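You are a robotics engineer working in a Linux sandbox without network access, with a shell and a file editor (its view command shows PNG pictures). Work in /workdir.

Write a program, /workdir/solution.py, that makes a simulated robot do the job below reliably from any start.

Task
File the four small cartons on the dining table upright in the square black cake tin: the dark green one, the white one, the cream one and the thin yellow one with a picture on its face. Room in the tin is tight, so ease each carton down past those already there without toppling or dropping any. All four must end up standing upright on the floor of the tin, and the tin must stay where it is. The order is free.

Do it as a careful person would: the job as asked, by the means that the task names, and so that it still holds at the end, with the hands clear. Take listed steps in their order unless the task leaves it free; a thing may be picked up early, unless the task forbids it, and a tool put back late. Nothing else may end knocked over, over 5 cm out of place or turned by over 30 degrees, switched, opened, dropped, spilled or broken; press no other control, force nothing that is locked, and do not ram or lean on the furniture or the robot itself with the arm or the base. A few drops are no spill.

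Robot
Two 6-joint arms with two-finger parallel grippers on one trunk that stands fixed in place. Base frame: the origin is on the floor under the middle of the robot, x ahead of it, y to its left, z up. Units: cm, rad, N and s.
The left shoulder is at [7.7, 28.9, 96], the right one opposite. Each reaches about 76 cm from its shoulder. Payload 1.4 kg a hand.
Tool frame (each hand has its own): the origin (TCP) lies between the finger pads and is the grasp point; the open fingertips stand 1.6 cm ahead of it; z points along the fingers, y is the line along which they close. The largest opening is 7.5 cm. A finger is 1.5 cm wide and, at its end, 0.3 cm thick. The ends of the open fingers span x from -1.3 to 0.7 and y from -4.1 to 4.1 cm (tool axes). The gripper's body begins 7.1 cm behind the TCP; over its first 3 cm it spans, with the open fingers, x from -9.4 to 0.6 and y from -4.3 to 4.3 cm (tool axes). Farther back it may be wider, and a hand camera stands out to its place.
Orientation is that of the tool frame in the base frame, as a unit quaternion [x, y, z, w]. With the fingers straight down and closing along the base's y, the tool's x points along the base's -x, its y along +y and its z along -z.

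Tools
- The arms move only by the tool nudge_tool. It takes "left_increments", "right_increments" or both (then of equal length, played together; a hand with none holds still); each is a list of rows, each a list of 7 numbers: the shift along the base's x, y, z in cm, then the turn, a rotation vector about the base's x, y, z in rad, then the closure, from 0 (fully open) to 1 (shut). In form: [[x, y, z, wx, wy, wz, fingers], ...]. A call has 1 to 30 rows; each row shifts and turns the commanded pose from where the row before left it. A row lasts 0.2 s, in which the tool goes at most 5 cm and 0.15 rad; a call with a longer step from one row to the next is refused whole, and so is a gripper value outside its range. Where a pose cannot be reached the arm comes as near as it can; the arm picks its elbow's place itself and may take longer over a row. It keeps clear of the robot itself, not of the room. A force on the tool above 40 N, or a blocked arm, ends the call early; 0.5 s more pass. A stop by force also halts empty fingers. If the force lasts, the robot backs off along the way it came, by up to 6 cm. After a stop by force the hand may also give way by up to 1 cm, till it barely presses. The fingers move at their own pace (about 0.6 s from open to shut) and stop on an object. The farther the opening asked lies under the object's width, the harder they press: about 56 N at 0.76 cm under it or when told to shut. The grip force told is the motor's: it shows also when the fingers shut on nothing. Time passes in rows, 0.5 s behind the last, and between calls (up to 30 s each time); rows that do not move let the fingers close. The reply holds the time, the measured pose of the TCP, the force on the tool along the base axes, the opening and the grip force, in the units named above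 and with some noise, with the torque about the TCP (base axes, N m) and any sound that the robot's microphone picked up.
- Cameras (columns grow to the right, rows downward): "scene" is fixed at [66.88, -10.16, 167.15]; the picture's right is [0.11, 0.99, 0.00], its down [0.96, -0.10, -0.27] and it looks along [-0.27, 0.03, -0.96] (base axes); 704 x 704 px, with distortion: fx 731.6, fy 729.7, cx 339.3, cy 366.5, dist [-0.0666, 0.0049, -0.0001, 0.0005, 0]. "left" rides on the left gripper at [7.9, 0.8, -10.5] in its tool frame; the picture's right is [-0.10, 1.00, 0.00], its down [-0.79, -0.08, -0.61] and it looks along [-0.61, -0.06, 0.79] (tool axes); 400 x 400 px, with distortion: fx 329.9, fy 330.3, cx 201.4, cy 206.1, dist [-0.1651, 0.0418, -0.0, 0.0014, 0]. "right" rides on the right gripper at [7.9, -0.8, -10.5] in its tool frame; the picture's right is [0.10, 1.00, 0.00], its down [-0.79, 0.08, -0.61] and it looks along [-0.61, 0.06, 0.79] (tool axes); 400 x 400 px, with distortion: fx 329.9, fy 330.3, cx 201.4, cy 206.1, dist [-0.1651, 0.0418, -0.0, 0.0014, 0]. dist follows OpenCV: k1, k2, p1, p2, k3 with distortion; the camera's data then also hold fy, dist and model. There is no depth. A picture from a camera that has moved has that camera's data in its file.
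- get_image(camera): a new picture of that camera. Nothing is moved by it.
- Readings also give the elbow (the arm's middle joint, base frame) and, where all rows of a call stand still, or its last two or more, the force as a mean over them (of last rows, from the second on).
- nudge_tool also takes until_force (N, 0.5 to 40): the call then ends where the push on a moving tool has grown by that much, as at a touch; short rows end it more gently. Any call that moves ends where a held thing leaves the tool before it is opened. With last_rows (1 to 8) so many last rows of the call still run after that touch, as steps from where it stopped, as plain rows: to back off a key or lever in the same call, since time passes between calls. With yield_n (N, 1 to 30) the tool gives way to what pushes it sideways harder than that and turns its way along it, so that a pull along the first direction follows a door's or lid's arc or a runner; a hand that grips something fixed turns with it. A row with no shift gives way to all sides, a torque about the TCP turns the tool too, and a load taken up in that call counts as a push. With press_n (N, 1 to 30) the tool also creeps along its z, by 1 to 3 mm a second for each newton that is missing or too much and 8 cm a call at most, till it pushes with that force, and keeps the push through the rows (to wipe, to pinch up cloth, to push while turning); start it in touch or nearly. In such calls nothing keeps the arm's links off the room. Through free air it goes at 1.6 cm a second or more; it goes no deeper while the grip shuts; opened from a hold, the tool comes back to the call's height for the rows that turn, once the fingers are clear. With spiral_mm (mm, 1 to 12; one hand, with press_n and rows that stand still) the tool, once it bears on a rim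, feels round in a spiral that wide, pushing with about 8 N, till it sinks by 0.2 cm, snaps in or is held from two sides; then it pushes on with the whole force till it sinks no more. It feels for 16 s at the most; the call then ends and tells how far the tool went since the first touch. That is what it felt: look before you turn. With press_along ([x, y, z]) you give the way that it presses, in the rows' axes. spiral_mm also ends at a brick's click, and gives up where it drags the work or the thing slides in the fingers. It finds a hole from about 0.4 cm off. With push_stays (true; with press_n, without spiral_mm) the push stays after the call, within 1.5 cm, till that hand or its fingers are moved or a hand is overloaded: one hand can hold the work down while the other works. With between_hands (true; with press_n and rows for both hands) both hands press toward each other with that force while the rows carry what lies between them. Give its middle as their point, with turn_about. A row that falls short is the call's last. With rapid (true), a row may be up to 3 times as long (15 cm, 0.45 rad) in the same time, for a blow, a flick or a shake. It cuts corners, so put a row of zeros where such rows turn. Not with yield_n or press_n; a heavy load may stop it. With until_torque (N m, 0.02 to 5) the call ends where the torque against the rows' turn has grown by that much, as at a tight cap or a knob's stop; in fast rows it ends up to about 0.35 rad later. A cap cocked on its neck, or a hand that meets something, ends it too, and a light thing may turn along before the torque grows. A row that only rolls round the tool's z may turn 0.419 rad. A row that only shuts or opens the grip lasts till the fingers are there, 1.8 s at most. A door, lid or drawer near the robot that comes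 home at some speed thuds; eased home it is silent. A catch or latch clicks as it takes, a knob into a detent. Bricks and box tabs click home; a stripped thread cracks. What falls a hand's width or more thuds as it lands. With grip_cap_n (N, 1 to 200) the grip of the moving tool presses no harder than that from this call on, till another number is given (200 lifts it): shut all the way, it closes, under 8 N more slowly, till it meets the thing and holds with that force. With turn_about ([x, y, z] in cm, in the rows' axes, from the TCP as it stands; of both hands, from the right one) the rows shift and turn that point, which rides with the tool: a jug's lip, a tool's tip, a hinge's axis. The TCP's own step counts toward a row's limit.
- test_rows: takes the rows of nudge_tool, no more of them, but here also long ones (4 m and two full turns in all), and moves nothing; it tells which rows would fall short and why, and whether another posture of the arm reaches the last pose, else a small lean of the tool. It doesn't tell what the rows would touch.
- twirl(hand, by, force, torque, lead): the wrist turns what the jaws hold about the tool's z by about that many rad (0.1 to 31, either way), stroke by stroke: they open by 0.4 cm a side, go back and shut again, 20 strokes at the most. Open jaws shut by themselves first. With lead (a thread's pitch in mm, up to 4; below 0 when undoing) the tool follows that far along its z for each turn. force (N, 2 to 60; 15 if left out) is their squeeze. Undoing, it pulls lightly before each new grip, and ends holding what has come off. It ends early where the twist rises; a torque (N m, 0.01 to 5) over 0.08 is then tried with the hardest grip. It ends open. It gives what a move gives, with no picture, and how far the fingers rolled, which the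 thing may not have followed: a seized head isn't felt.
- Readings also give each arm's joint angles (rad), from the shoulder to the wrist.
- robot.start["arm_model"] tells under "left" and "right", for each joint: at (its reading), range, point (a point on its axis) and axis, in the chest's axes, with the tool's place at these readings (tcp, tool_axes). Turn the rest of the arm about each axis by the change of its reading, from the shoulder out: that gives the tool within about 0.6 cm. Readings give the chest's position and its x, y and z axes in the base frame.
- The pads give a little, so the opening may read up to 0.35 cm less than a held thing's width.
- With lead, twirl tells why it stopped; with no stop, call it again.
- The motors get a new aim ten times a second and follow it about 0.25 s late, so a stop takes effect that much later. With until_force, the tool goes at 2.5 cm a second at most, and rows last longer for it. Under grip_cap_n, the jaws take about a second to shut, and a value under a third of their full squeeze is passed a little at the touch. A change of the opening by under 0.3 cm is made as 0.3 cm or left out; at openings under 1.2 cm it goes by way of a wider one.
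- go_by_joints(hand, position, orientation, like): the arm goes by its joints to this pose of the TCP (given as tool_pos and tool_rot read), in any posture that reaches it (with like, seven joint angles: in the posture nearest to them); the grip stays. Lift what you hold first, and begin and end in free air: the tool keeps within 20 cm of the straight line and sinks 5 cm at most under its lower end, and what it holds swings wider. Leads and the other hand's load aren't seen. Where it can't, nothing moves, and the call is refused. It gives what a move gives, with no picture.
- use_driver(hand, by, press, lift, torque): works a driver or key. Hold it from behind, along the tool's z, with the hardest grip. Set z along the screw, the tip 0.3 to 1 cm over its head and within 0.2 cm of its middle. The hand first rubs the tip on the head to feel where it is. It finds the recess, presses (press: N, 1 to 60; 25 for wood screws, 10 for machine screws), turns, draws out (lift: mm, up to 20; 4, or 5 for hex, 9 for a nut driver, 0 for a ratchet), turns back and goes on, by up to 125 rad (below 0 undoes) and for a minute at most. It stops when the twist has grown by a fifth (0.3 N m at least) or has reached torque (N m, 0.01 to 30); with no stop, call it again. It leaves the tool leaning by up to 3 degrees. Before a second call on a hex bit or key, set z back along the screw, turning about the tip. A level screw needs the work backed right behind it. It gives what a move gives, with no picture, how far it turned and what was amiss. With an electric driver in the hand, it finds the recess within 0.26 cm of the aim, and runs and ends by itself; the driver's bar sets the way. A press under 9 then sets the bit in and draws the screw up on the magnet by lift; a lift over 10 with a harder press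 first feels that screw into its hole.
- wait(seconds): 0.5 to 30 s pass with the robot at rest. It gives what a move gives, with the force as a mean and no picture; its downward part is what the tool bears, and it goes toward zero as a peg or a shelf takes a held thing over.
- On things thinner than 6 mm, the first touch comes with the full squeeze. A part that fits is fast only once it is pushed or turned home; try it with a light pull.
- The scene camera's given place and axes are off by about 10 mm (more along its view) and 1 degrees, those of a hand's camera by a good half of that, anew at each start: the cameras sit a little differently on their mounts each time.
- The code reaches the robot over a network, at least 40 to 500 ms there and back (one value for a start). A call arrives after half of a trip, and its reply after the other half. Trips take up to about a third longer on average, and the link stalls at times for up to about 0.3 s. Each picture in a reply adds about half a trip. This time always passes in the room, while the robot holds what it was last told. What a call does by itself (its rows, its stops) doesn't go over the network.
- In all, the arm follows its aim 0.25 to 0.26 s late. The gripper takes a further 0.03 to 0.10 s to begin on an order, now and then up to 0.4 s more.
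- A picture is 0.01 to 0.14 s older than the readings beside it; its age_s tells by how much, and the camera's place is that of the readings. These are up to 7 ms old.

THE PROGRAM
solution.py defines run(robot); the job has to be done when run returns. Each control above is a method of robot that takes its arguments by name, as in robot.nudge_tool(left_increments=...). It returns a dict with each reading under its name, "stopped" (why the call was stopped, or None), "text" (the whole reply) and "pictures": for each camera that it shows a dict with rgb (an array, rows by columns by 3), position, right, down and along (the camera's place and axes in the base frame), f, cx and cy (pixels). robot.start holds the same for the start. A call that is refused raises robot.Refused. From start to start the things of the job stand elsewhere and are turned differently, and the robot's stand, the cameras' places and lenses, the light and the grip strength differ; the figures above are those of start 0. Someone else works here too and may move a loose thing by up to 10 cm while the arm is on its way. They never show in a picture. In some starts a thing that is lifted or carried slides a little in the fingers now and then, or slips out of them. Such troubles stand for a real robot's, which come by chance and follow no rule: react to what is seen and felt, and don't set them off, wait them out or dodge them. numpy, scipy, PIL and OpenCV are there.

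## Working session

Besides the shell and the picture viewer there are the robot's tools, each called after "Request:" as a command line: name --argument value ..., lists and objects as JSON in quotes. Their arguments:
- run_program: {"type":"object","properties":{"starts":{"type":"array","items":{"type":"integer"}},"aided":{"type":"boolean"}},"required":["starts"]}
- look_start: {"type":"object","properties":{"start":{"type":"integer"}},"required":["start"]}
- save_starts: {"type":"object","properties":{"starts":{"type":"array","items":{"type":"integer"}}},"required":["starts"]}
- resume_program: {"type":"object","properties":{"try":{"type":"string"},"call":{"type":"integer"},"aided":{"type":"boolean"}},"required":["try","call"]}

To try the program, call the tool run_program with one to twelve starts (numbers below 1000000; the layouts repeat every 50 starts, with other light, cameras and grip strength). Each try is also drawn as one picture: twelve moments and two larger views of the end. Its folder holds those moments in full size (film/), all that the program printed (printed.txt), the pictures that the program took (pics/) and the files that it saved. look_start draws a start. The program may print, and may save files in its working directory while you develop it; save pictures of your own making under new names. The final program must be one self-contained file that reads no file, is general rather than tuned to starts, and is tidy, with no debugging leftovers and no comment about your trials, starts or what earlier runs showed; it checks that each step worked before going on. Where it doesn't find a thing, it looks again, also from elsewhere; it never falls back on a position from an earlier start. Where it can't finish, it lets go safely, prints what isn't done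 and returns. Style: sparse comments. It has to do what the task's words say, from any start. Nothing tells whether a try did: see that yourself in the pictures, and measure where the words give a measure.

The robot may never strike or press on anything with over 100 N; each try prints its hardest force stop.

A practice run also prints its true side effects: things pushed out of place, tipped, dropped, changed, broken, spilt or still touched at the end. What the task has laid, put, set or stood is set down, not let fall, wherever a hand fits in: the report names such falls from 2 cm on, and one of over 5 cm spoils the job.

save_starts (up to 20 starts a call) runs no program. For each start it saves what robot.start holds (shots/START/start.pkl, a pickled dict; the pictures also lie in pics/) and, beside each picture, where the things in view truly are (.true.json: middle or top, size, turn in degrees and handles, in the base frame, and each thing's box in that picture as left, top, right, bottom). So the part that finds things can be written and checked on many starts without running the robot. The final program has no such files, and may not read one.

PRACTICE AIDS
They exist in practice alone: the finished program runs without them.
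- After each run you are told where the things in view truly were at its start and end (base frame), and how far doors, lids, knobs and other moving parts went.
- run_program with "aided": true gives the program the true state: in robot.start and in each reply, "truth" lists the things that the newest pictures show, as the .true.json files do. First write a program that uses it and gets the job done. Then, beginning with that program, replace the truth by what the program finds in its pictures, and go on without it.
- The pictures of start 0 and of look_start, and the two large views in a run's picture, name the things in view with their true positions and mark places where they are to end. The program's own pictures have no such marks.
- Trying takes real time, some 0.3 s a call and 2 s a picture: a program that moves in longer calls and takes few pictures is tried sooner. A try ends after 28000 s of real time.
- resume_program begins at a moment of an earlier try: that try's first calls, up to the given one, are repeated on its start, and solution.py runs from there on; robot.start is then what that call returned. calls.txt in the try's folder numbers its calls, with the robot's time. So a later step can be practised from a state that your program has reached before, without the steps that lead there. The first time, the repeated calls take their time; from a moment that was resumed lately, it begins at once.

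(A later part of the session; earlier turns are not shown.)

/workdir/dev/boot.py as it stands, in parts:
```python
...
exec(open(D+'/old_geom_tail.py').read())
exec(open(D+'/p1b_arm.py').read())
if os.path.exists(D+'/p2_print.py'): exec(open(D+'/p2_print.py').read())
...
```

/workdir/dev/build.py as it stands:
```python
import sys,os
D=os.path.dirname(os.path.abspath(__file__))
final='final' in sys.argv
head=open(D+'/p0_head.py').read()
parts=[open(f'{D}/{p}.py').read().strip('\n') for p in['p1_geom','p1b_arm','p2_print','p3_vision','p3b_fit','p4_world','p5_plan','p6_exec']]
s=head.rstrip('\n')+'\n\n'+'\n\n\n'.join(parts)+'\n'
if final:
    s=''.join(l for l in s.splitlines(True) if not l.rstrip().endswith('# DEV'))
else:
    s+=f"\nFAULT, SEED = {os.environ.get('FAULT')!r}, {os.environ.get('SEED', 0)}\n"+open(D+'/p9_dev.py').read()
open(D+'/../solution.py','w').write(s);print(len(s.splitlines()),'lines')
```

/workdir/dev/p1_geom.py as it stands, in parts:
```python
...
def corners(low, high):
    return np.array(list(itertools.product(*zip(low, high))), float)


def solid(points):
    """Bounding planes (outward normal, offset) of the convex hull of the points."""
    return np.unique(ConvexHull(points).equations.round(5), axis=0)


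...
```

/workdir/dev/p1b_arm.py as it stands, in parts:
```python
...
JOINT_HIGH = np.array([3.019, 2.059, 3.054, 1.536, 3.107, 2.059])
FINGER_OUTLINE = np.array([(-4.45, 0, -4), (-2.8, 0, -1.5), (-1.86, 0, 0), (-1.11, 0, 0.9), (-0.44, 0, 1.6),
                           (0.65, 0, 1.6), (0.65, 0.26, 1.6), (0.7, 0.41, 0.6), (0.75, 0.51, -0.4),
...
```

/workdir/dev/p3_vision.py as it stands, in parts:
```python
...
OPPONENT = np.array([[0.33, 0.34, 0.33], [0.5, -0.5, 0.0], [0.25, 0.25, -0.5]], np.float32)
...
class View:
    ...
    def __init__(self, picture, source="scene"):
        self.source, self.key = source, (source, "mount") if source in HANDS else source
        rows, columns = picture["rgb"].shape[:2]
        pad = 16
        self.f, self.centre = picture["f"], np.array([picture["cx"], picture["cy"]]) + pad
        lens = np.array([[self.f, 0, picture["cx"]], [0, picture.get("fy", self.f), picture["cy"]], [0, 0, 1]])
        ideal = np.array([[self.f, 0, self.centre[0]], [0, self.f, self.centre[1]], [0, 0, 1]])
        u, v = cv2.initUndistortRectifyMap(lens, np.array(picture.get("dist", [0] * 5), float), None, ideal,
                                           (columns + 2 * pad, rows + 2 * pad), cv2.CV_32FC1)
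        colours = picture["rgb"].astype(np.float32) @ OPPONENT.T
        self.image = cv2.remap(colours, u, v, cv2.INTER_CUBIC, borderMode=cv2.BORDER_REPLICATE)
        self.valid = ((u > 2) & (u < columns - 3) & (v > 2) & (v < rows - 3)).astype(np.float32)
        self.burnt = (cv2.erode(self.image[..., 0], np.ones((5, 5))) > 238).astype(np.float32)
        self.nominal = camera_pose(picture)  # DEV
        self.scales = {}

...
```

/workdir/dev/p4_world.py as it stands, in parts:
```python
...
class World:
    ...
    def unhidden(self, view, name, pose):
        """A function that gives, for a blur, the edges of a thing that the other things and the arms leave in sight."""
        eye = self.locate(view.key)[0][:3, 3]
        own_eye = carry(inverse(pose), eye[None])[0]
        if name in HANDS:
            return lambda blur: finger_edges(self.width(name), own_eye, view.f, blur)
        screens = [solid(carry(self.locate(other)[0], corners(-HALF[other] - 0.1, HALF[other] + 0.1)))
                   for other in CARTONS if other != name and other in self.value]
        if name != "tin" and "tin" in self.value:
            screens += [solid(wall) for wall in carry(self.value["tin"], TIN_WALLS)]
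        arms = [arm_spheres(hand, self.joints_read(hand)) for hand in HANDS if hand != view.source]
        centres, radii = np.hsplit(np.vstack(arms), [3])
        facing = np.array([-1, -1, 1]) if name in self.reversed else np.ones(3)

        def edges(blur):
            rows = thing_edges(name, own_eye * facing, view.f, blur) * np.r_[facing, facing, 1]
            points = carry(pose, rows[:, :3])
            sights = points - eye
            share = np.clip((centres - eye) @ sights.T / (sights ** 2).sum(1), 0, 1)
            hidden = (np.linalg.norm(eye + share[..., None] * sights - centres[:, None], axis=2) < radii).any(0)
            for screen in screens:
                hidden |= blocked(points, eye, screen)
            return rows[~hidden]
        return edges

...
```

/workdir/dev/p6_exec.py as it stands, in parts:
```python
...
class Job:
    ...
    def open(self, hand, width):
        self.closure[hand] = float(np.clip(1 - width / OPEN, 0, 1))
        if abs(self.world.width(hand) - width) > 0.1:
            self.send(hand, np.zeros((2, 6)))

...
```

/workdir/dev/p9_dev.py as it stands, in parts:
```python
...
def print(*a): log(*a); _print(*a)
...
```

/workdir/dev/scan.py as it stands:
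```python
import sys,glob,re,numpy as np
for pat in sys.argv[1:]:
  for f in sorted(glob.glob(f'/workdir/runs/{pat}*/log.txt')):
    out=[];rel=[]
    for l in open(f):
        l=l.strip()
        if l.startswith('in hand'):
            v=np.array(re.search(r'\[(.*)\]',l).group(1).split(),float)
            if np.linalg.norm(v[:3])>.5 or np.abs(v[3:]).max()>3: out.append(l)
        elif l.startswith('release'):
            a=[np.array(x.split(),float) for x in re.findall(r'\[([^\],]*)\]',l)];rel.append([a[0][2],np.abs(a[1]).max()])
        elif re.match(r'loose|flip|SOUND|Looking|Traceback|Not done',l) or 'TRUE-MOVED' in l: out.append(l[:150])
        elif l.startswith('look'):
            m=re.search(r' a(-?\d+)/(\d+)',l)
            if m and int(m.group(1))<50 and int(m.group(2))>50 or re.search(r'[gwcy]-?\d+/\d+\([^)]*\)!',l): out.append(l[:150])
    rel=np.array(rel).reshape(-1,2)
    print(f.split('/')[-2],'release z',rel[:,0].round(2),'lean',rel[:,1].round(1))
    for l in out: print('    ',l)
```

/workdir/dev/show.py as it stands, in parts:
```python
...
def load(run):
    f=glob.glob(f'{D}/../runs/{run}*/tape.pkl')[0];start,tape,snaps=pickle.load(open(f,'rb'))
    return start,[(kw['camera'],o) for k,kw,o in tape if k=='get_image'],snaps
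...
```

```bash
cd /workdir/dev; export OMP_NUM_THREADS=1 OPENBLAS_NUM_THREADS=1; python3 scan.py 018; grep -n -B14 -A12 "Looking" ../runs/018_start116/log.txt | cut -c1-190
```

```text
018_start113 release z [0.02 0.01 0.11 0.13] lean [0.8 0.6 0.8 0.8]
     loose yellow [-0.32 -0.01  0.   -0.   -0.   -0.  ] q 0.72 -> 0.89
018_start114 release z [ 0.07 -0.    0.15 -0.07] lean [1.1 0.4 0.6 0.4]
018_start115 release z [ 0.02 -0.05  0.04 -0.05] lean [0.9 0.7 2.3 0.8]
     loose cream [-0.17 -0.01  0.21 -0.    0.06 -0.  ] q 0.73 -> 0.80
     in hand [-0.26  0.01  0.09  0.03 -3.36  0.29] w 2.96
018_start116 release z [-0.   -0.03  0.17  0.17] lean [0.9 0.2 0.8 2.7]
     look left #16 t=108 f74/118(0.0,0) a73/590(0.2,1) w90/271(0.1,0) y50/211(0.1,0)! g84/90(0.1,0)
     Looking again: the yellow carton isn't where it was.
     loose green [-0.2  -0.    0.24 -0.    0.07 -0.  ] q 0.72 -> 0.80
018_start117 release z [-0.05  0.17  0.11 -0.03] lean [0.8 0.4 0.6 1.2]
     loose green [-0.24 -0.   -0.02 -0.    0.01 -0.  ] q 0.73 -> 0.79
018_start118 release z [-0.04 -0.03  0.03  0.11] lean [0.8 1.3 1.  0.8]
018_start119 release z [ 0.16  0.11 -0.01 -0.01] lean [0.2 0.7 0.6 0.5]
018_start120 release z [0.   0.05 0.09 0.16] lean [1.1 0.7 1.1 0.8]
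40-   route right up 7.0 to [ 30.  -44.  103.5] (+1.5)
41-   route left up 0.0 to [32.28  7.88 94.69] (+0.0)
42-  look left #12 t=88 f79/115(0.0,0) a80/781(1.7,7) g82/186(0.1,0) w88/183(0.1,0) c81/183(0.1,0) t73/240(0.1,0)
43-   route left up 0.0 to [35.98 13.39 94.71] (+0.0)
44-  look left #13 t=92 f81/115(0.0,0) a80/1005(0.4,1) g89/301(0.1,0) w81/154(0.1,0) y87/251(0.0,0) c69/66(0.0,0) t64/231(0.0,0)
45-MOVE yellow left tilt 30 span 2.0 to [-4.33  4.5   5.4 ] cost 2.4
46-   route left up 0.0 to [24.68  8.38 92.97] (+9.2)
47-   settle 1 [-0.04 -0.22  0.53 -0.49 -0.19  0.04]
48-  look scene #14 t=100 g87/151(0.0,0) c92/152(0.0,0) t91/408(0.0,0) w98/83(0.0,0)
49-  look left #15 t=100 f68/118(0.0,0) a83/811(0.1,0) w90/286(0.0,0) g81/185(0.0,0) y77/131(0.1,0) c81/137(0.0,0) t88/71(0.0,0)
50-   off 7.5 [0.08 0.11 0.57]
51-   settle 2 [-0.06  0.08  0.    0.31  0.24 -0.31]
52-   settle 1 [ 0.16 -0.01  0.12 -0.29 -0.25  0.17]
53-  look left #16 t=108 f74/118(0.0,0) a73/590(0.2,1) w90/271(0.1,0) y50/211(0.1,0)! g84/90(0.1,0)
54:Looking again: the yellow carton isn't where it was.
55-   route left up 4.7 to [ 30.    44.   102.82] (+0.8)
56-  look scene #17 t=120 g87/151(0.0,0) c92/152(0.0,0) t91/408(0.0,0) w97/129(0.0,0) y93/107(0.0,0)
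57-MOVE yellow left tilt 20 span 2.0 to [-6.5  4.5  5.4] cost 3.3
58-   route left up 0.0 to [32.33  7.93 94.77] (+0.0)
59-  look left #18 t=126 f80/115(0.0,0) a81/775(1.6,7) g82/180(0.1,0) w89/180(0.1,0) c82/181(0.0,0) t74/240(0.0,0)
60-   route left up 0.0 to [36.02 13.4  94.77] (+0.0)
61-  look left #19 t=130 f80/115(0.0,0) a80/1018(0.3,0) g89/299(0.1,0) w82/156(0.0,0) y85/242(0.0,0) c77/78(0.0,0) t63/239(0.0,0)
62-MOVE yellow left tilt 20 span 2.0 to [-6.5  4.5  5.4] cost 3.2
63-   route left up 0.0 to [24.69  8.42 92.97] (+9.2)
64-   settle 1 [-0.11  0.13  0.04  0.21  0.21 -0.19]
65-  look scene #20 t=139 g88/151(0.0,0) c92/152(0.0,0) t91/408(0.0,0)
66-  look left #21 t=139 f46/118(0.0,0) a94/174(0.3,0) y93/150(0.0,0)
```

```bash
cd /workdir/dev; export OMP_NUM_THREADS=1 OPENBLAS_NUM_THREADS=1; python3 show.py 018_start116 15r 16r 15 16
```

```text
15 left {'fingers': (0.68, 118), 'all': (0.83, 811), 'white': (0.9, 286), 'green': (0.81, 185), 'yellow': (0.77, 131), 'cream': (0.81, 137), 'tin': (0.88, 71)} []
16 left {'fingers': (0.74, 118), 'all': (0.73, 590), 'white': (0.9, 271), 'yellow': (0.5, 211), 'green': (0.84, 90)} ['yellow']
15 left {'fingers': (0.68, 118), 'all': (0.83, 811), 'white': (0.9, 286), 'green': (0.81, 185), 'yellow': (0.77, 131), 'cream': (0.81, 137), 'tin': (0.88, 71)} []
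16 left {'fingers': (0.74, 118), 'all': (0.73, 590), 'white': (0.9, 271), 'yellow': (0.5, 211), 'green': (0.84, 90)} ['yellow']
```

View /workdir/view/a.png

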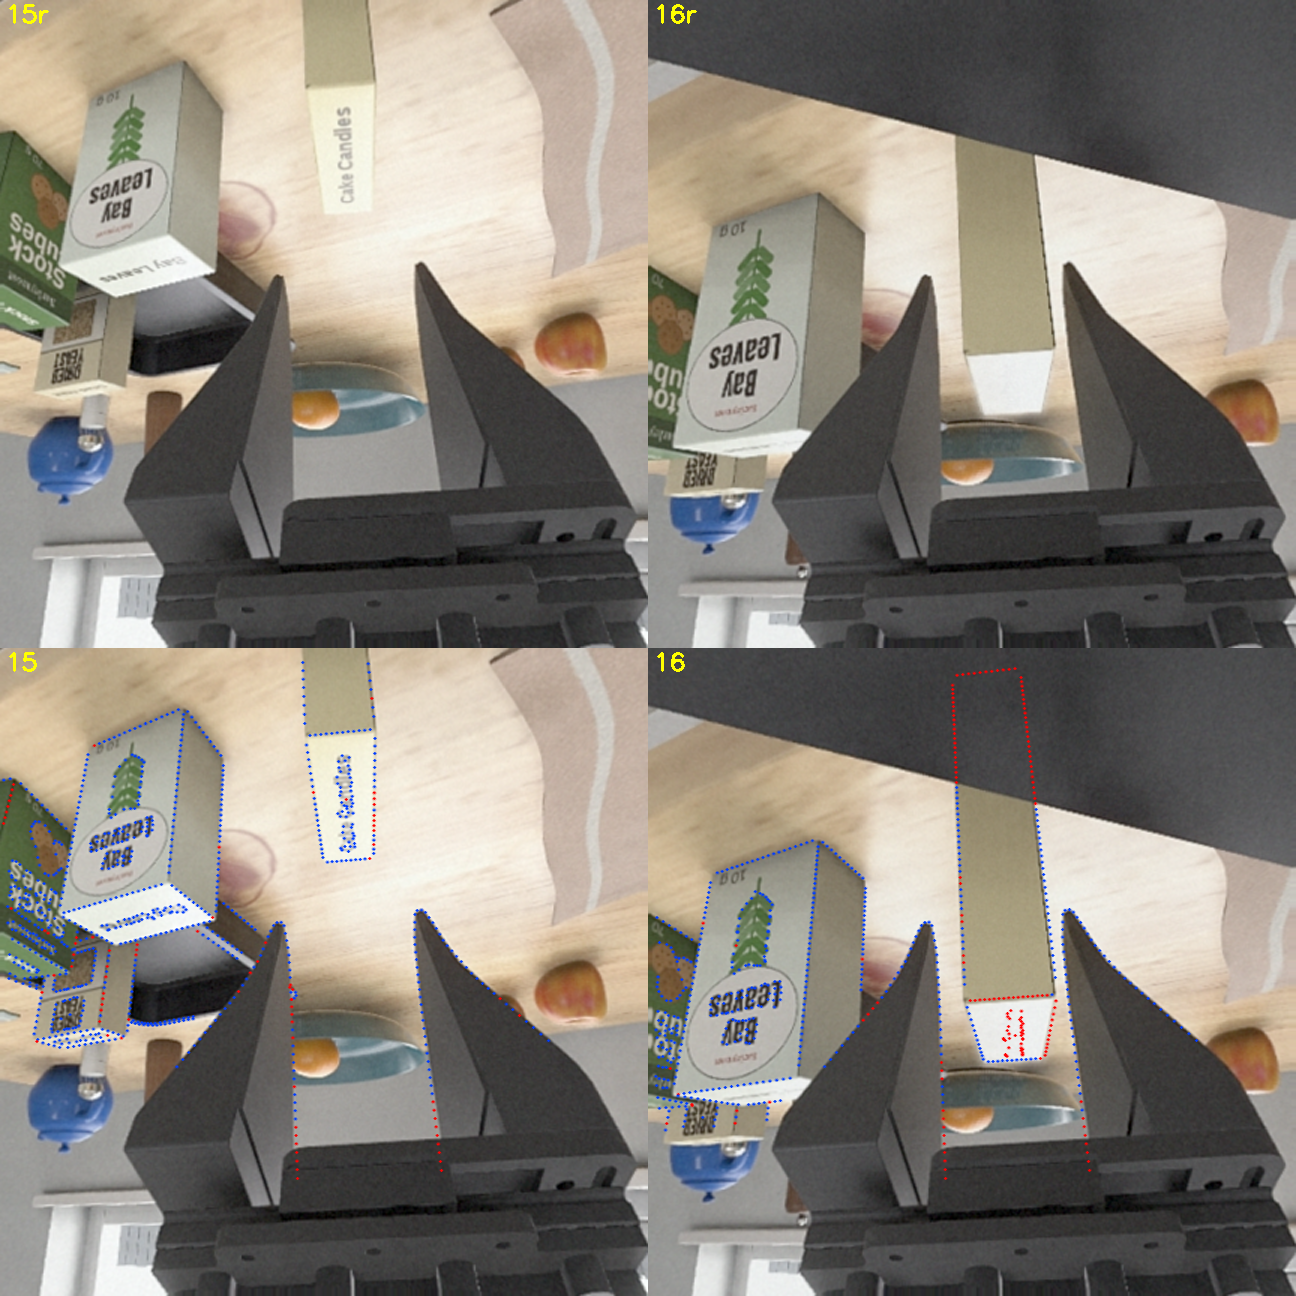

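```bash
cd /workdir/dev; export OMP_NUM_THREADS=1 OPENBLAS_NUM_THREADS=1; python3 - <<'E'
def sub(f,a,b):
    s=open(f).read(); assert s.count(a)==1,(f,a,s.count(a)); open(f,'w').write(s.replace(a,b))
sub('p1b_arm.py','''FINGER_OUTLINE =''','''TRUNK_BEAM = solid(corners((-8.7, -44, 80), (16.7, 44, 85.8)))
FINGER_OUTLINE =''')
sub('p4_world.py','''            for screen in screens:
                hidden |= blocked''','''            for screen in screens + [TRUNK_BEAM]:
                hidden |= blocked''')
sub('p4_world.py','''that the other things and the arms leave in sight''','''that the other things and the robot leave in sight''')
E
python3 show.py 018_start116 15 16; python3 build.py
```

```text
15 left {'fingers': (0.68, 118), 'all': (0.83, 811), 'white': (0.9, 286), 'green': (0.81, 185), 'yellow': (0.77, 131), 'cream': (0.81, 137), 'tin': (0.88, 71)} []
16 left {'fingers': (0.74, 118), 'all': (0.81, 537), 'white': (0.9, 271), 'yellow': (0.67, 156), 'green': (0.84, 90)} []
1520 lines
```

View /workdir/view/a.png

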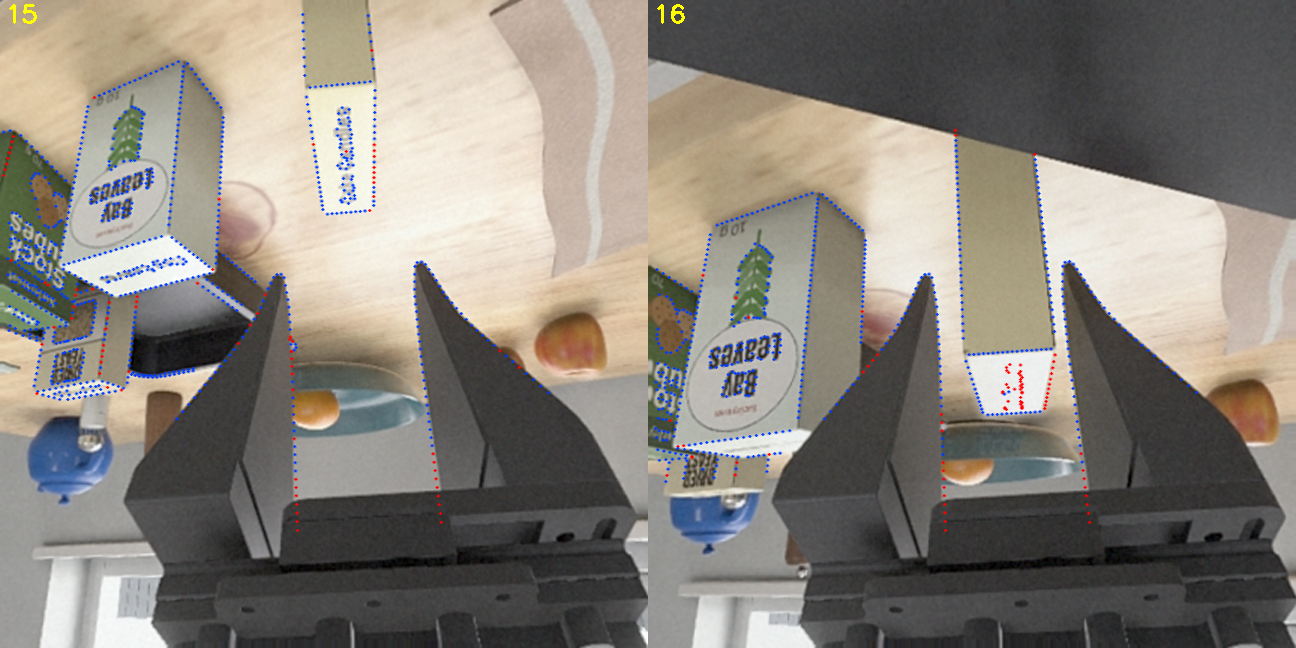

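```bash
cd /workdir/dev; export OMP_NUM_THREADS=1 OPENBLAS_NUM_THREADS=1; cat > t_sat.py <<'E'
from boot import *
import show
for run in ['018_start113','018_start114','018_start115','018_start116','018_start117','018_start118','018_start119','018_start120']:
    start,pics,snaps=show.load(run)
    out={}
    for cam,o in pics:
        im=o['pictures'][cam]['rgb'].astype(np.float32)@OPPONENT[0]
        e=cv2.erode(im,np.ones((5,5)));out.setdefault(cam,[]).append(e.max())
    print(run,{c:(round(float(min(v))),round(float(np.median(v))),round(float(max(v)))) for c,v in out.items()})
start,pics,snaps=show.load('018_start116');im=pics[15][1]['pictures']['left']['rgb'];print(im[228:250:5,215:240:6].reshape(-1,3).T)
E
python3 t_sat.py
```

```text
018_start113 {'scene': (241, 253, 255), 'left': (203, 221, 235), 'right': (199, 214, 227)}
018_start114 {'scene': (197, 207, 234), 'left': (220, 255, 255), 'right': (210, 254, 255)}
018_start115 {'scene': (253, 255, 255), 'left': (219, 247, 255), 'right': (221, 246, 255)}
018_start116 {'scene': (236, 248, 255), 'right': (233, 248, 255), 'left': (191, 225, 254)}
018_start117 {'scene': (240, 248, 249), 'left': (197, 226, 251), 'right': (215, 237, 249)}
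018_start118 {'scene': (247, 250, 255), 'left': (241, 252, 255), 'right': (239, 255, 255)}
018_start119 {'scene': (181, 200, 205), 'left': (202, 235, 255), 'right': (193, 217, 242)}
018_start120 {'scene': (255, 255, 255), 'right': (239, 254, 255), 'left': (243, 252, 255)}
[[232 227 226 230 230 227 227 229 231 229 226 227 230 233 232 227 220 227 229 231 226 224 224 230 233]
 [235 227 228 233 234 230 227 231 234 232 229 230 233 234 235 227 223 231 231 235 227 226 228 233 235]
 [232 228 229 232 233 227 229 231 233 231 225 229 231 233 236 226 221 230 229 233 224 224 226 230 236]]
```

```bash
cd /workdir/dev; export OMP_NUM_THREADS=1 OPENBLAS_NUM_THREADS=1; python3 - <<'E'
def sub(f,a,b):
    s=open(f).read(); assert s.count(a)==1,(f,a,s.count(a)); open(f,'w').write(s.replace(a,b))
sub('p3_vision.py','''        self.burnt = (cv2.erode(self.image[..., 0], np.ones((5, 5))) > 238).astype(np.float32)
''','''        glare = cv2.erode(self.image[..., 0], np.ones((5, 5)))
        self.burnt = (glare > np.clip(0.95 * glare.max(), 212, 238)).astype(np.float32)
''')
E
python3 show.py 018_start116 16; python3 build.py
```

```text
16 left {'fingers': (0.74, 118), 'all': (0.84, 514), 'white': (0.9, 271), 'yellow': (0.79, 132), 'green': (0.84, 90)} []
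1521 lines
```

Request:
run_program --starts '[121,122,123,124,125,126,127,128]'

```text
start 121: the program ran to its end; ended at 314 s after 153 calls; force stops 0; side effects: none; picture: runs/019_start121/film.png
truly, at the start (base frame, cm): box of stock cubes middle [52.6, -18.1, 80.5], turned -82.0 degrees; cake tin1 top [62.9, 1.7, 76.4], turned -56.0 degrees; box of bay leaves middle [45.3, -10.1, 81.0], turned 5.0 degrees; box of dried yeast middle [66.6, -26.3, 80.7], turned -143.0 degrees; box of cake candles middle [38.8, 4.0, 81.0], turned -47.0 degrees; napkin middle [27.9, 28.3, 76.1], its own corners [[49.3, 30.9, 76.2], [27.1, 48.3, 76.4], [8.7, 26.3, 76.1], [30.7, 8.9, 76.1]], 100% lying open; square cake tin middle [62.9, 1.7, 78.2], turned -56.0 degrees; left dining table drawer middle [47.2, 27.1, 64.4], slid to 0.0 (shut 0.0, open 60.5); apple middle [57.4, 40.4, 79.1], turned 135.0 degrees
truly, at the end (base frame, cm): box of stock cubes middle [60.0, -0.5, 80.9], turned -146.0 degrees; cake tin1 top [62.9, 1.7, 76.4], turned -56.0 degrees; box of bay leaves middle [66.3, 4.1, 81.4], turned -56.0 degrees; box of dried yeast middle [66.6, -3.3, 81.1], turned -146.0 degrees; box of cake candles middle [59.5, 7.0, 81.4], turned 34.0 degrees; napkin middle [27.9, 28.3, 76.1], its own corners [[49.3, 30.9, 76.2], [27.1, 48.3, 76.4], [8.7, 26.3, 76.1], [30.7, 8.9, 76.1]], 100% lying open; apple middle [57.4, 40.4, 79.1], turned 135.0 degrees
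truly, parts that move: left dining table drawer slides from 0 (shut) to 605 (open) mm: 0 at the start, 0 to 0 on the way, 0 at the end; right dining table drawer slides from 0 (shut) to 605 (open) mm: 0 at the start, 0 to 0 on the way, 0 at the end
All four cartons stand in the tin.

start 122: the program ran to its end; ended at 248 s after 124 calls; force stops 0; side effects: none; picture: runs/019_start122/film.png
truly, at the start (base frame, cm): box of stock cubes middle [43.0, -10.3, 80.5], turned -167.0 degrees; cake tin1 top [57.8, 2.5, 76.4], turned 34.0 degrees; box of bay leaves middle [28.8, 4.2, 81.0], turned -151.0 degrees; box of dried yeast middle [68.4, -13.9, 80.7], turned 15.0 degrees; box of cake candles middle [36.3, 13.9, 81.0], turned -116.0 degrees; napkin middle [24.4, 31.8, 76.1], its own corners [[45.8, 34.4, 76.2], [23.6, 51.8, 76.4], [5.2, 29.8, 76.1], [27.2, 12.4, 76.1]], 100% lying open; square cake tin middle [57.8, 2.5, 78.2], turned 34.0 degrees
truly, at the end (base frame, cm): box of stock cubes middle [59.1, 8.1, 80.9], turned 125.0 degrees; cake tin1 top [57.8, 2.5, 76.4], turned 34.0 degrees; box of bay leaves middle [52.6, 4.1, 81.4], turned 124.0 degrees; box of dried yeast middle [63.6, 1.8, 81.1], turned 34.0 degrees; box of cake candles middle [56.9, -3.3, 81.4], turned -146.0 degrees; napkin middle [24.4, 31.8, 76.1], its own corners [[45.8, 34.4, 76.2], [23.6, 51.8, 76.4], [5.2, 29.8, 76.1], [27.2, 12.4, 76.1]], 100% lying open; apple middle [53.9, 43.9, 79.1], turned 135.0 degrees; apple middle [64.5, 42.9, 79.2], turned 136.0 degrees; left dining table drawer middle [43.7, 30.7, 64.4], slid to 0.0 (shut 0.0, open 60.5)
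truly, parts that move: left dining table drawer slides from 0 (shut) to 605 (open) mm: 0 at the start, 0 to 0 on the way, 0 at the end; right dining table drawer slides from 0 (shut) to 605 (open) mm: 0 at the start, 0 to 0 on the way, 0 at the end
All four cartons stand in the tin.

start 123: the program ran to its end; ended at 242 s after 119 calls; force stops 0; side effects: none; picture: runs/019_start123/film.png
truly, at the start (base frame, cm): box of stock cubes middle [57.6, -15.1, 80.5], turned 178.0 degrees; cake tin1 top [70.6, -2.7, 76.4], turned -71.0 degrees; box of bay leaves middle [47.5, 4.2, 81.0], turned -92.0 degrees; box of dried yeast middle [64.8, -24.7, 80.7], turned 133.0 degrees; box of cake candles middle [33.9, 9.5, 81.0], turned -128.0 degrees; napkin middle [31.5, 31.8, 76.1], its own corners [[52.8, 34.4, 76.2], [30.6, 51.8, 76.4], [12.2, 29.8, 76.1], [34.2, 12.4, 76.1]], 100% lying open; left dining table drawer middle [50.7, 30.7, 64.4], slid to 0.0 (shut 0.0, open 60.5); square cake tin middle [70.6, -2.7, 78.2], turned -71.0 degrees
truly, at the end (base frame, cm): box of stock cubes middle [65.1, 1.6, 80.9], turned -161.0 degrees; cake tin1 top [70.6, -2.7, 76.4], turned -71.0 degrees; box of bay leaves middle [67.2, -5.7, 81.4], turned -161.0 degrees; box of dried yeast middle [72.8, -8.2, 81.1], turned -161.0 degrees; box of cake candles middle [70.5, -0.2, 81.4], turned -161.0 degrees; napkin middle [31.5, 31.8, 76.1], its own corners [[52.8, 34.4, 76.2], [30.6, 51.8, 76.4], [12.2, 29.8, 76.1], [34.2, 12.4, 76.1]], 100% lying open; apple middle [60.9, 43.9, 79.1], turned 135.0 degrees
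truly, parts that move: left dining table drawer slides from 0 (shut) to 605 (open) mm: 0 at the start, 0 to 0 on the way, 0 at the end; right dining table drawer slides from 0 (shut) to 605 (open) mm: 0 at the start, 0 to 0 on the way, 0 at the end
All four cartons stand in the tin.

start 124: the program ran to its end; ended at 238 s after 121 calls; force stops 0; side effects: none; picture: runs/019_start124/film.png
truly, at the start (base frame, cm): box of stock cubes middle [37.0, -9.5, 80.5], turned -44.0 degrees; cake tin1 top [54.0, 6.7, 76.4], turned -127.0 degrees; box of bay leaves middle [24.1, 2.6, 81.0], turned -28.0 degrees; box of dried yeast middle [58.9, -9.0, 80.7], turned -134.0 degrees; box of cake candles middle [27.6, 9.6, 81.0], turned 36.0 degrees; square cake tin middle [54.0, 6.7, 78.2], turned -127.0 degrees; napkin middle [17.3, 31.8, 76.1], its own corners [[38.7, 34.4, 76.2], [16.5, 51.8, 76.4], [-1.9, 29.8, 76.1], [20.1, 12.4, 76.1]], 100% lying open; apple middle [46.8, 43.9, 79.1], turned 135.0 degrees; apple middle [57.5, 42.9, 79.2], turned 136.0 degrees; fruit bowl middle [74.2, 24.7, 79.1], turned 135.0 degrees; orange middle [75.9, 24.4, 80.0]
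truly, at the end (base frame, cm): box of stock cubes middle [56.7, 9.9, 80.9], turned -37.0 degrees; cake tin1 top [54.0, 6.7, 76.4], turned -127.0 degrees; box of bay leaves middle [51.9, 3.9, 81.4], turned -37.0 degrees; box of dried yeast middle [56.8, 0.1, 81.1], turned -127.0 degrees; box of cake candles middle [49.1, 10.8, 81.4], turned 53.0 degrees; apple middle [46.8, 43.9, 79.1], turned 135.0 degrees; napkin middle [17.3, 31.8, 76.1], its own corners [[38.7, 34.4, 76.2], [16.5, 51.8, 76.4], [-1.9, 29.8, 76.1], [20.1, 12.4, 76.1]], 100% lying open; apple middle [57.5, 42.9, 79.2], turned 136.0 degrees
truly, parts that move: right dining table drawer slides from 0 (shut) to 605 (open) mm: 0 at the start, 0 to 0 on the way, 0 at the end
All four cartons stand in the tin.

start 125: the program ran to its end; ended at 244 s after 124 calls; force stops 0; side effects: none; picture: runs/019_start125/film.png
truly, at the start (base frame, cm): box of stock cubes middle [52.4, -1.3, 80.5], turned -53.0 degrees; cake tin1 top [62.2, 10.5, 76.4], turned -60.0 degrees; box of bay leaves middle [41.0, 0.8, 81.0], turned 25.0 degrees; box of dried yeast middle [62.5, -19.9, 80.7], turned 16.0 degrees; box of cake candles middle [38.5, 8.1, 81.0], turned -169.0 degrees; napkin middle [27.9, 35.3, 76.1], its own corners [[49.3, 38.0, 76.2], [27.1, 55.4, 76.4], [8.7, 33.4, 76.1], [30.7, 16.0, 76.1]], 100% lying open; square cake tin middle [62.2, 10.5, 78.2], turned -60.0 degrees; left dining table drawer middle [47.2, 34.2, 64.4], slid to 0.0 (shut 0.0, open 60.5); apple middle [57.4, 47.5, 79.1], turned 135.0 degrees
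truly, at the end (base frame, cm): box of stock cubes middle [57.8, 10.3, 80.9], turned 30.0 degrees; box of bay leaves middle [65.9, 12.7, 81.4], turned -60.0 degrees; box of dried yeast middle [62.1, 3.6, 81.1], turned 29.0 degrees; box of cake candles middle [58.9, 16.3, 81.4], turned -150.0 degrees; napkin middle [27.9, 35.3, 76.1], its own corners [[49.3, 38.0, 76.2], [27.1, 55.4, 76.4], [8.7, 33.4, 76.1], [30.7, 16.0, 76.1]], 100% lying open
truly, parts that move: left dining table drawer slides from 0 (shut) to 605 (open) mm: 0 at the start, 0 to 0 on the way, 0 at the end; right dining table drawer slides from 0 (shut) to 605 (open) mm: 0 at the start, 0 to 0 on the way, 0 at the end
All four cartons stand in the tin.

start 126: the program ran to its end; ended at 232 s after 127 calls; force stops 0; side effects: none; picture: runs/019_start126/film.png
truly, at the start (base frame, cm): box of stock cubes middle [49.8, -7.6, 80.5], turned -125.0 degrees; cake tin1 top [59.1, 15.4, 76.4], turned -125.0 degrees; box of bay leaves middle [37.8, 3.6, 81.0], turned -33.0 degrees; box of dried yeast middle [57.2, -14.6, 80.7], turned 48.0 degrees; box of cake candles middle [38.3, 16.5, 81.0], turned -122.0 degrees; napkin middle [27.9, 35.3, 76.1], its own corners [[49.3, 38.0, 76.2], [27.1, 55.4, 76.4], [8.7, 33.4, 76.1], [30.7, 16.0, 76.1]], 100% lying open; square cake tin middle [59.1, 15.4, 78.2], turned -125.0 degrees; left dining table drawer middle [47.2, 34.2, 64.4], slid to 0.0 (shut 0.0, open 60.5); apple middle [57.4, 47.5, 79.1], turned 135.0 degrees
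truly, at the end (base frame, cm): box of stock cubes middle [60.2, 10.1, 80.9], turned -125.0 degrees; cake tin1 top [59.1, 15.4, 76.4], turned -125.0 degrees; box of bay leaves middle [65.3, 16.0, 81.4], turned -36.0 degrees; box of dried yeast middle [53.7, 14.6, 81.1], turned 55.0 degrees; box of cake candles middle [58.3, 21.7, 81.4], turned 144.0 degrees; napkin middle [27.9, 35.3, 76.1], its own corners [[49.3, 38.0, 76.2], [27.1, 55.4, 76.4], [8.7, 33.4, 76.1], [30.7, 16.0, 76.1]], 100% lying open; apple middle [57.4, 47.5, 79.1], turned 135.0 degrees; left dining table drawer middle [47.2, 34.2, 64.4], slid to 0.0 (shut 0.0, open 60.5)
truly, parts that move: left dining table drawer slides from 0 (shut) to 605 (open) mm: 0 at the start, 0 to 0 on the way, 0 at the end; right dining table drawer slides from 0 (shut) to 605 (open) mm: 0 at the start, 0 to 0 on the way, 0 at the end
All four cartons stand in the tin.

start 127: the program ran to its end; ended at 308 s after 132 calls; force stops 0; side effects: none; picture: runs/019_start127/film.png
truly, at the start (base frame, cm): box of stock cubes middle [51.8, -10.1, 80.5], turned -89.0 degrees; cake tin1 top [62.4, 4.9, 76.4], turned -122.0 degrees; box of bay leaves middle [42.6, -3.6, 81.0], turned -161.0 degrees; box of dried yeast middle [69.9, -23.3, 80.7], turned 54.0 degrees; box of cake candles middle [31.1, 7.9, 81.0], turned 139.0 degrees; napkin middle [31.5, 31.8, 76.1], its own corners [[52.8, 34.4, 76.2], [30.6, 51.8, 76.4], [12.2, 29.8, 76.1], [34.2, 12.4, 76.1]], 100% lying open; square cake tin middle [62.4, 4.9, 78.2], turned -122.0 degrees
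truly, at the end (base frame, cm): box of stock cubes middle [62.2, 0.8, 80.9], turned -121.0 degrees; cake tin1 top [62.4, 4.9, 76.4], turned -122.0 degrees; box of bay leaves middle [64.8, 8.3, 81.4], turned 148.0 degrees; box of dried yeast middle [68.1, 2.0, 81.1], turned 59.0 degrees; box of cake candles middle [56.7, 3.5, 81.4], turned 148.0 degrees; napkin middle [31.5, 31.8, 76.1], its own corners [[52.8, 34.4, 76.2], [30.6, 51.8, 76.4], [12.2, 29.8, 76.1], [34.2, 12.4, 76.1]], 100% lying open; apple middle [60.9, 43.9, 79.1], turned 135.0 degrees
All four cartons stand in the tin.

start 128: the program ran to its end; ended at 221 s after 118 calls; force stops 0; side effects: none; picture: runs/019_start128/film.png
truly, at the start (base frame, cm): box of stock cubes middle [44.8, -14.1, 80.5], turned 79.0 degrees; cake tin1 top [47.0, 8.6, 76.4], turned 69.0 degrees; box of bay leaves middle [35.6, -4.6, 81.0], turned -168.0 degrees; box of dried yeast middle [53.7, -25.8, 80.7], turned 45.0 degrees; box of cake candles middle [25.3, 3.1, 81.0], turned 55.0 degrees; square cake tin middle [47.0, 8.6, 78.2], turned 69.0 degrees; napkin middle [20.9, 28.3, 76.1], its own corners [[42.2, 30.9, 76.2], [20.0, 48.3, 76.4], [1.6, 26.3, 76.1], [23.6, 8.9, 76.1]], 100% lying open; apple middle [50.3, 40.4, 79.1], turned 135.0 degrees
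truly, at the end (base frame, cm): box of stock cubes middle [49.4, 3.7, 80.9], turned 69.0 degrees; cake tin1 top [47.0, 8.6, 76.4], turned 69.0 degrees; box of bay leaves middle [44.3, 13.9, 81.4], turned 159.0 degrees; box of dried yeast middle [41.7, 6.4, 81.1], turned 69.0 degrees; box of cake candles middle [53.0, 10.7, 81.4], turned 158.0 degrees; apple middle [50.3, 40.4, 79.1], turned 135.0 degrees; napkin middle [20.9, 28.3, 76.1], its own corners [[42.2, 30.9, 76.2], [20.0, 48.3, 76.4], [1.6, 26.3, 76.1], [23.6, 8.9, 76.1]], 100% lying open
All four cartons stand in the tin.
```

```bash
cd /workdir/dev; python3 scan.py 019; grep -E "MOVE|release|in hand" ../runs/019_start121/log.txt | cut -c1-150
```

```text
019_start121 release z [ 0.01  0.24 -0.48  0.07  0.05] lean [0.5 1.6 0.3 0.8 0.7]
     loose yellow [ 0.28 -0.01  0.25 -0.01 -0.08 -0.  ] q 0.77 -> 0.83
     in hand [-0.37 -0.01  0.11  0.44 -4.87 -0.66] w 1.9
     in hand [-0.37 -0.01  0.12  0.44 -4.72 -0.66] w 1.9
     look right #19 t=153 f90/128(0.0,0) a71/1043(0.2,0) g88/407(0.1,0) w85/197(0.1,0) y42/188(0.2,0)! t81/248(0.0,0)
     loose yellow [-0.33  0.3   0.    0.    0.    0.08] q 0.11 -> 0.89
019_start122 release z [-0.02  0.02  0.07 -0.  ] lean [0.6 0.6 0.5 0.4]
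019_start123 release z [ 0.36  0.04  0.13 -0.05] lean [3.9 1.  0.7 0.8]
     loose yellow [-0.43  0.02  0.32  0.    0.07  0.  ] q 0.73 -> 0.81
     in hand [-0.47 -0.02  0.31 -0.   -3.25 -0.22] w 1.92
     in hand [-0.49 -0.02  0.33 -0.   -3.03 -0.23] w 1.92
     loose green [-0.5  -0.07  0.   -0.    0.   -0.01] q 0.51 -> 0.90
019_start124 release z [ 0.12 -0.04 -0.06  0.01] lean [0.4 0.5 0.3 0.5]
     loose green [-0.1   0.02  0.11 -0.01 -0.02  0.  ] q 0.60 -> 0.66
     look left #33 t=226 f76/122(0.0,0) a48/709(0.2,1) y74/180(0.2,0) g79/182(0.2,0) c66/60(0.0,0) w83/118(0.0,0) t22/163(0.1,0)!
019_start125 release z [-0.11  0.04  0.1   0.04] lean [0.8 0.9 0.5 1.7]
019_start126 release z [-0.08  0.05  0.07  0.05] lean [0.9 0.9 1.3 1.2]
019_start127 release z [ 0.16 -0.05 -0.02  0.11] lean [1.5 0.4 0.3 1.3]
019_start128 release z [ 0.2  -0.03 -0.02  0.01] lean [0.3 0.3 0.6 0.4]
MOVE white left tilt 60 span 3.5 to [3.83 0.   5.4 ] cost 5.1
MOVE white left tilt 60 span 3.5 to [3.83 0.   5.4 ] cost 4.8
   in hand [-0.07 -0.01  0.07 -0.2   0.68  0.14] w 3.4
   in hand [-0.11 -0.    0.08 -0.23  0.34  0.17] w 3.4
   release at [ 4.28 -0.1   0.01] lean [0.46 0.3 ] F [-5.3, 1.7, 2.8]
MOVE yellow left tilt 60 span 2.0 to [0.  6.5 5.4] cost 4.2
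   in hand [-0.37 -0.01  0.11  0.44 -4.87 -0.66] w 1.9
   in hand [-0.37 -0.01  0.12  0.44 -4.72 -0.66] w 1.9
   release at [0.5  6.19 0.24] lean [ 1.55 -1.65] F [-1.2, -0.6, 5.6]
MOVE green right tilt 40 span 3.5 to [-4.    1.92  4.9 ] cost 3.2
MOVE green right tilt 30 span 3.5 to [-18.99   0.14   4.49] cost 6.2
   in hand [-0.04 -0.01 -0.03 -0.03  0.26 -0.05] w 3.4
   in hand [-0.05 -0.01  0.01 -0.17  0.62 -0.16] w 3.4
   release at [-18.85   0.12  -0.48] lean [-0.3  -0.17] F [-0.5, 0.1, 2.9]
MOVE cream right tilt 60 span 3.0 to [ 0.   -6.    5.15] cost 2.5
   in hand [-0.17 -0.    0.03 -0.08 -0.93  0.16] w 2.92
   in hand [-0.2  -0.01  0.04 -0.02 -1.15  0.06] w 2.92
   release at [ 0.31 -6.    0.07] lean [-0.81  0.24] F [-5.8, -2.3, 1.6]
MOVE green right tilt 50 span 3.5 to [-4.  -0.   4.9] cost 1.0
   in hand [ 0.02 -0.01  0.03 -0.04  0.78  0.08] w 3.4
   in hand [-0.01 -0.01  0.05  0.04  0.76 -0.02] w 3.4
   release at [-3.66 -0.11  0.05] lean [-0.66  0.1 ] F [0.2, -0.6, 1.3]
```

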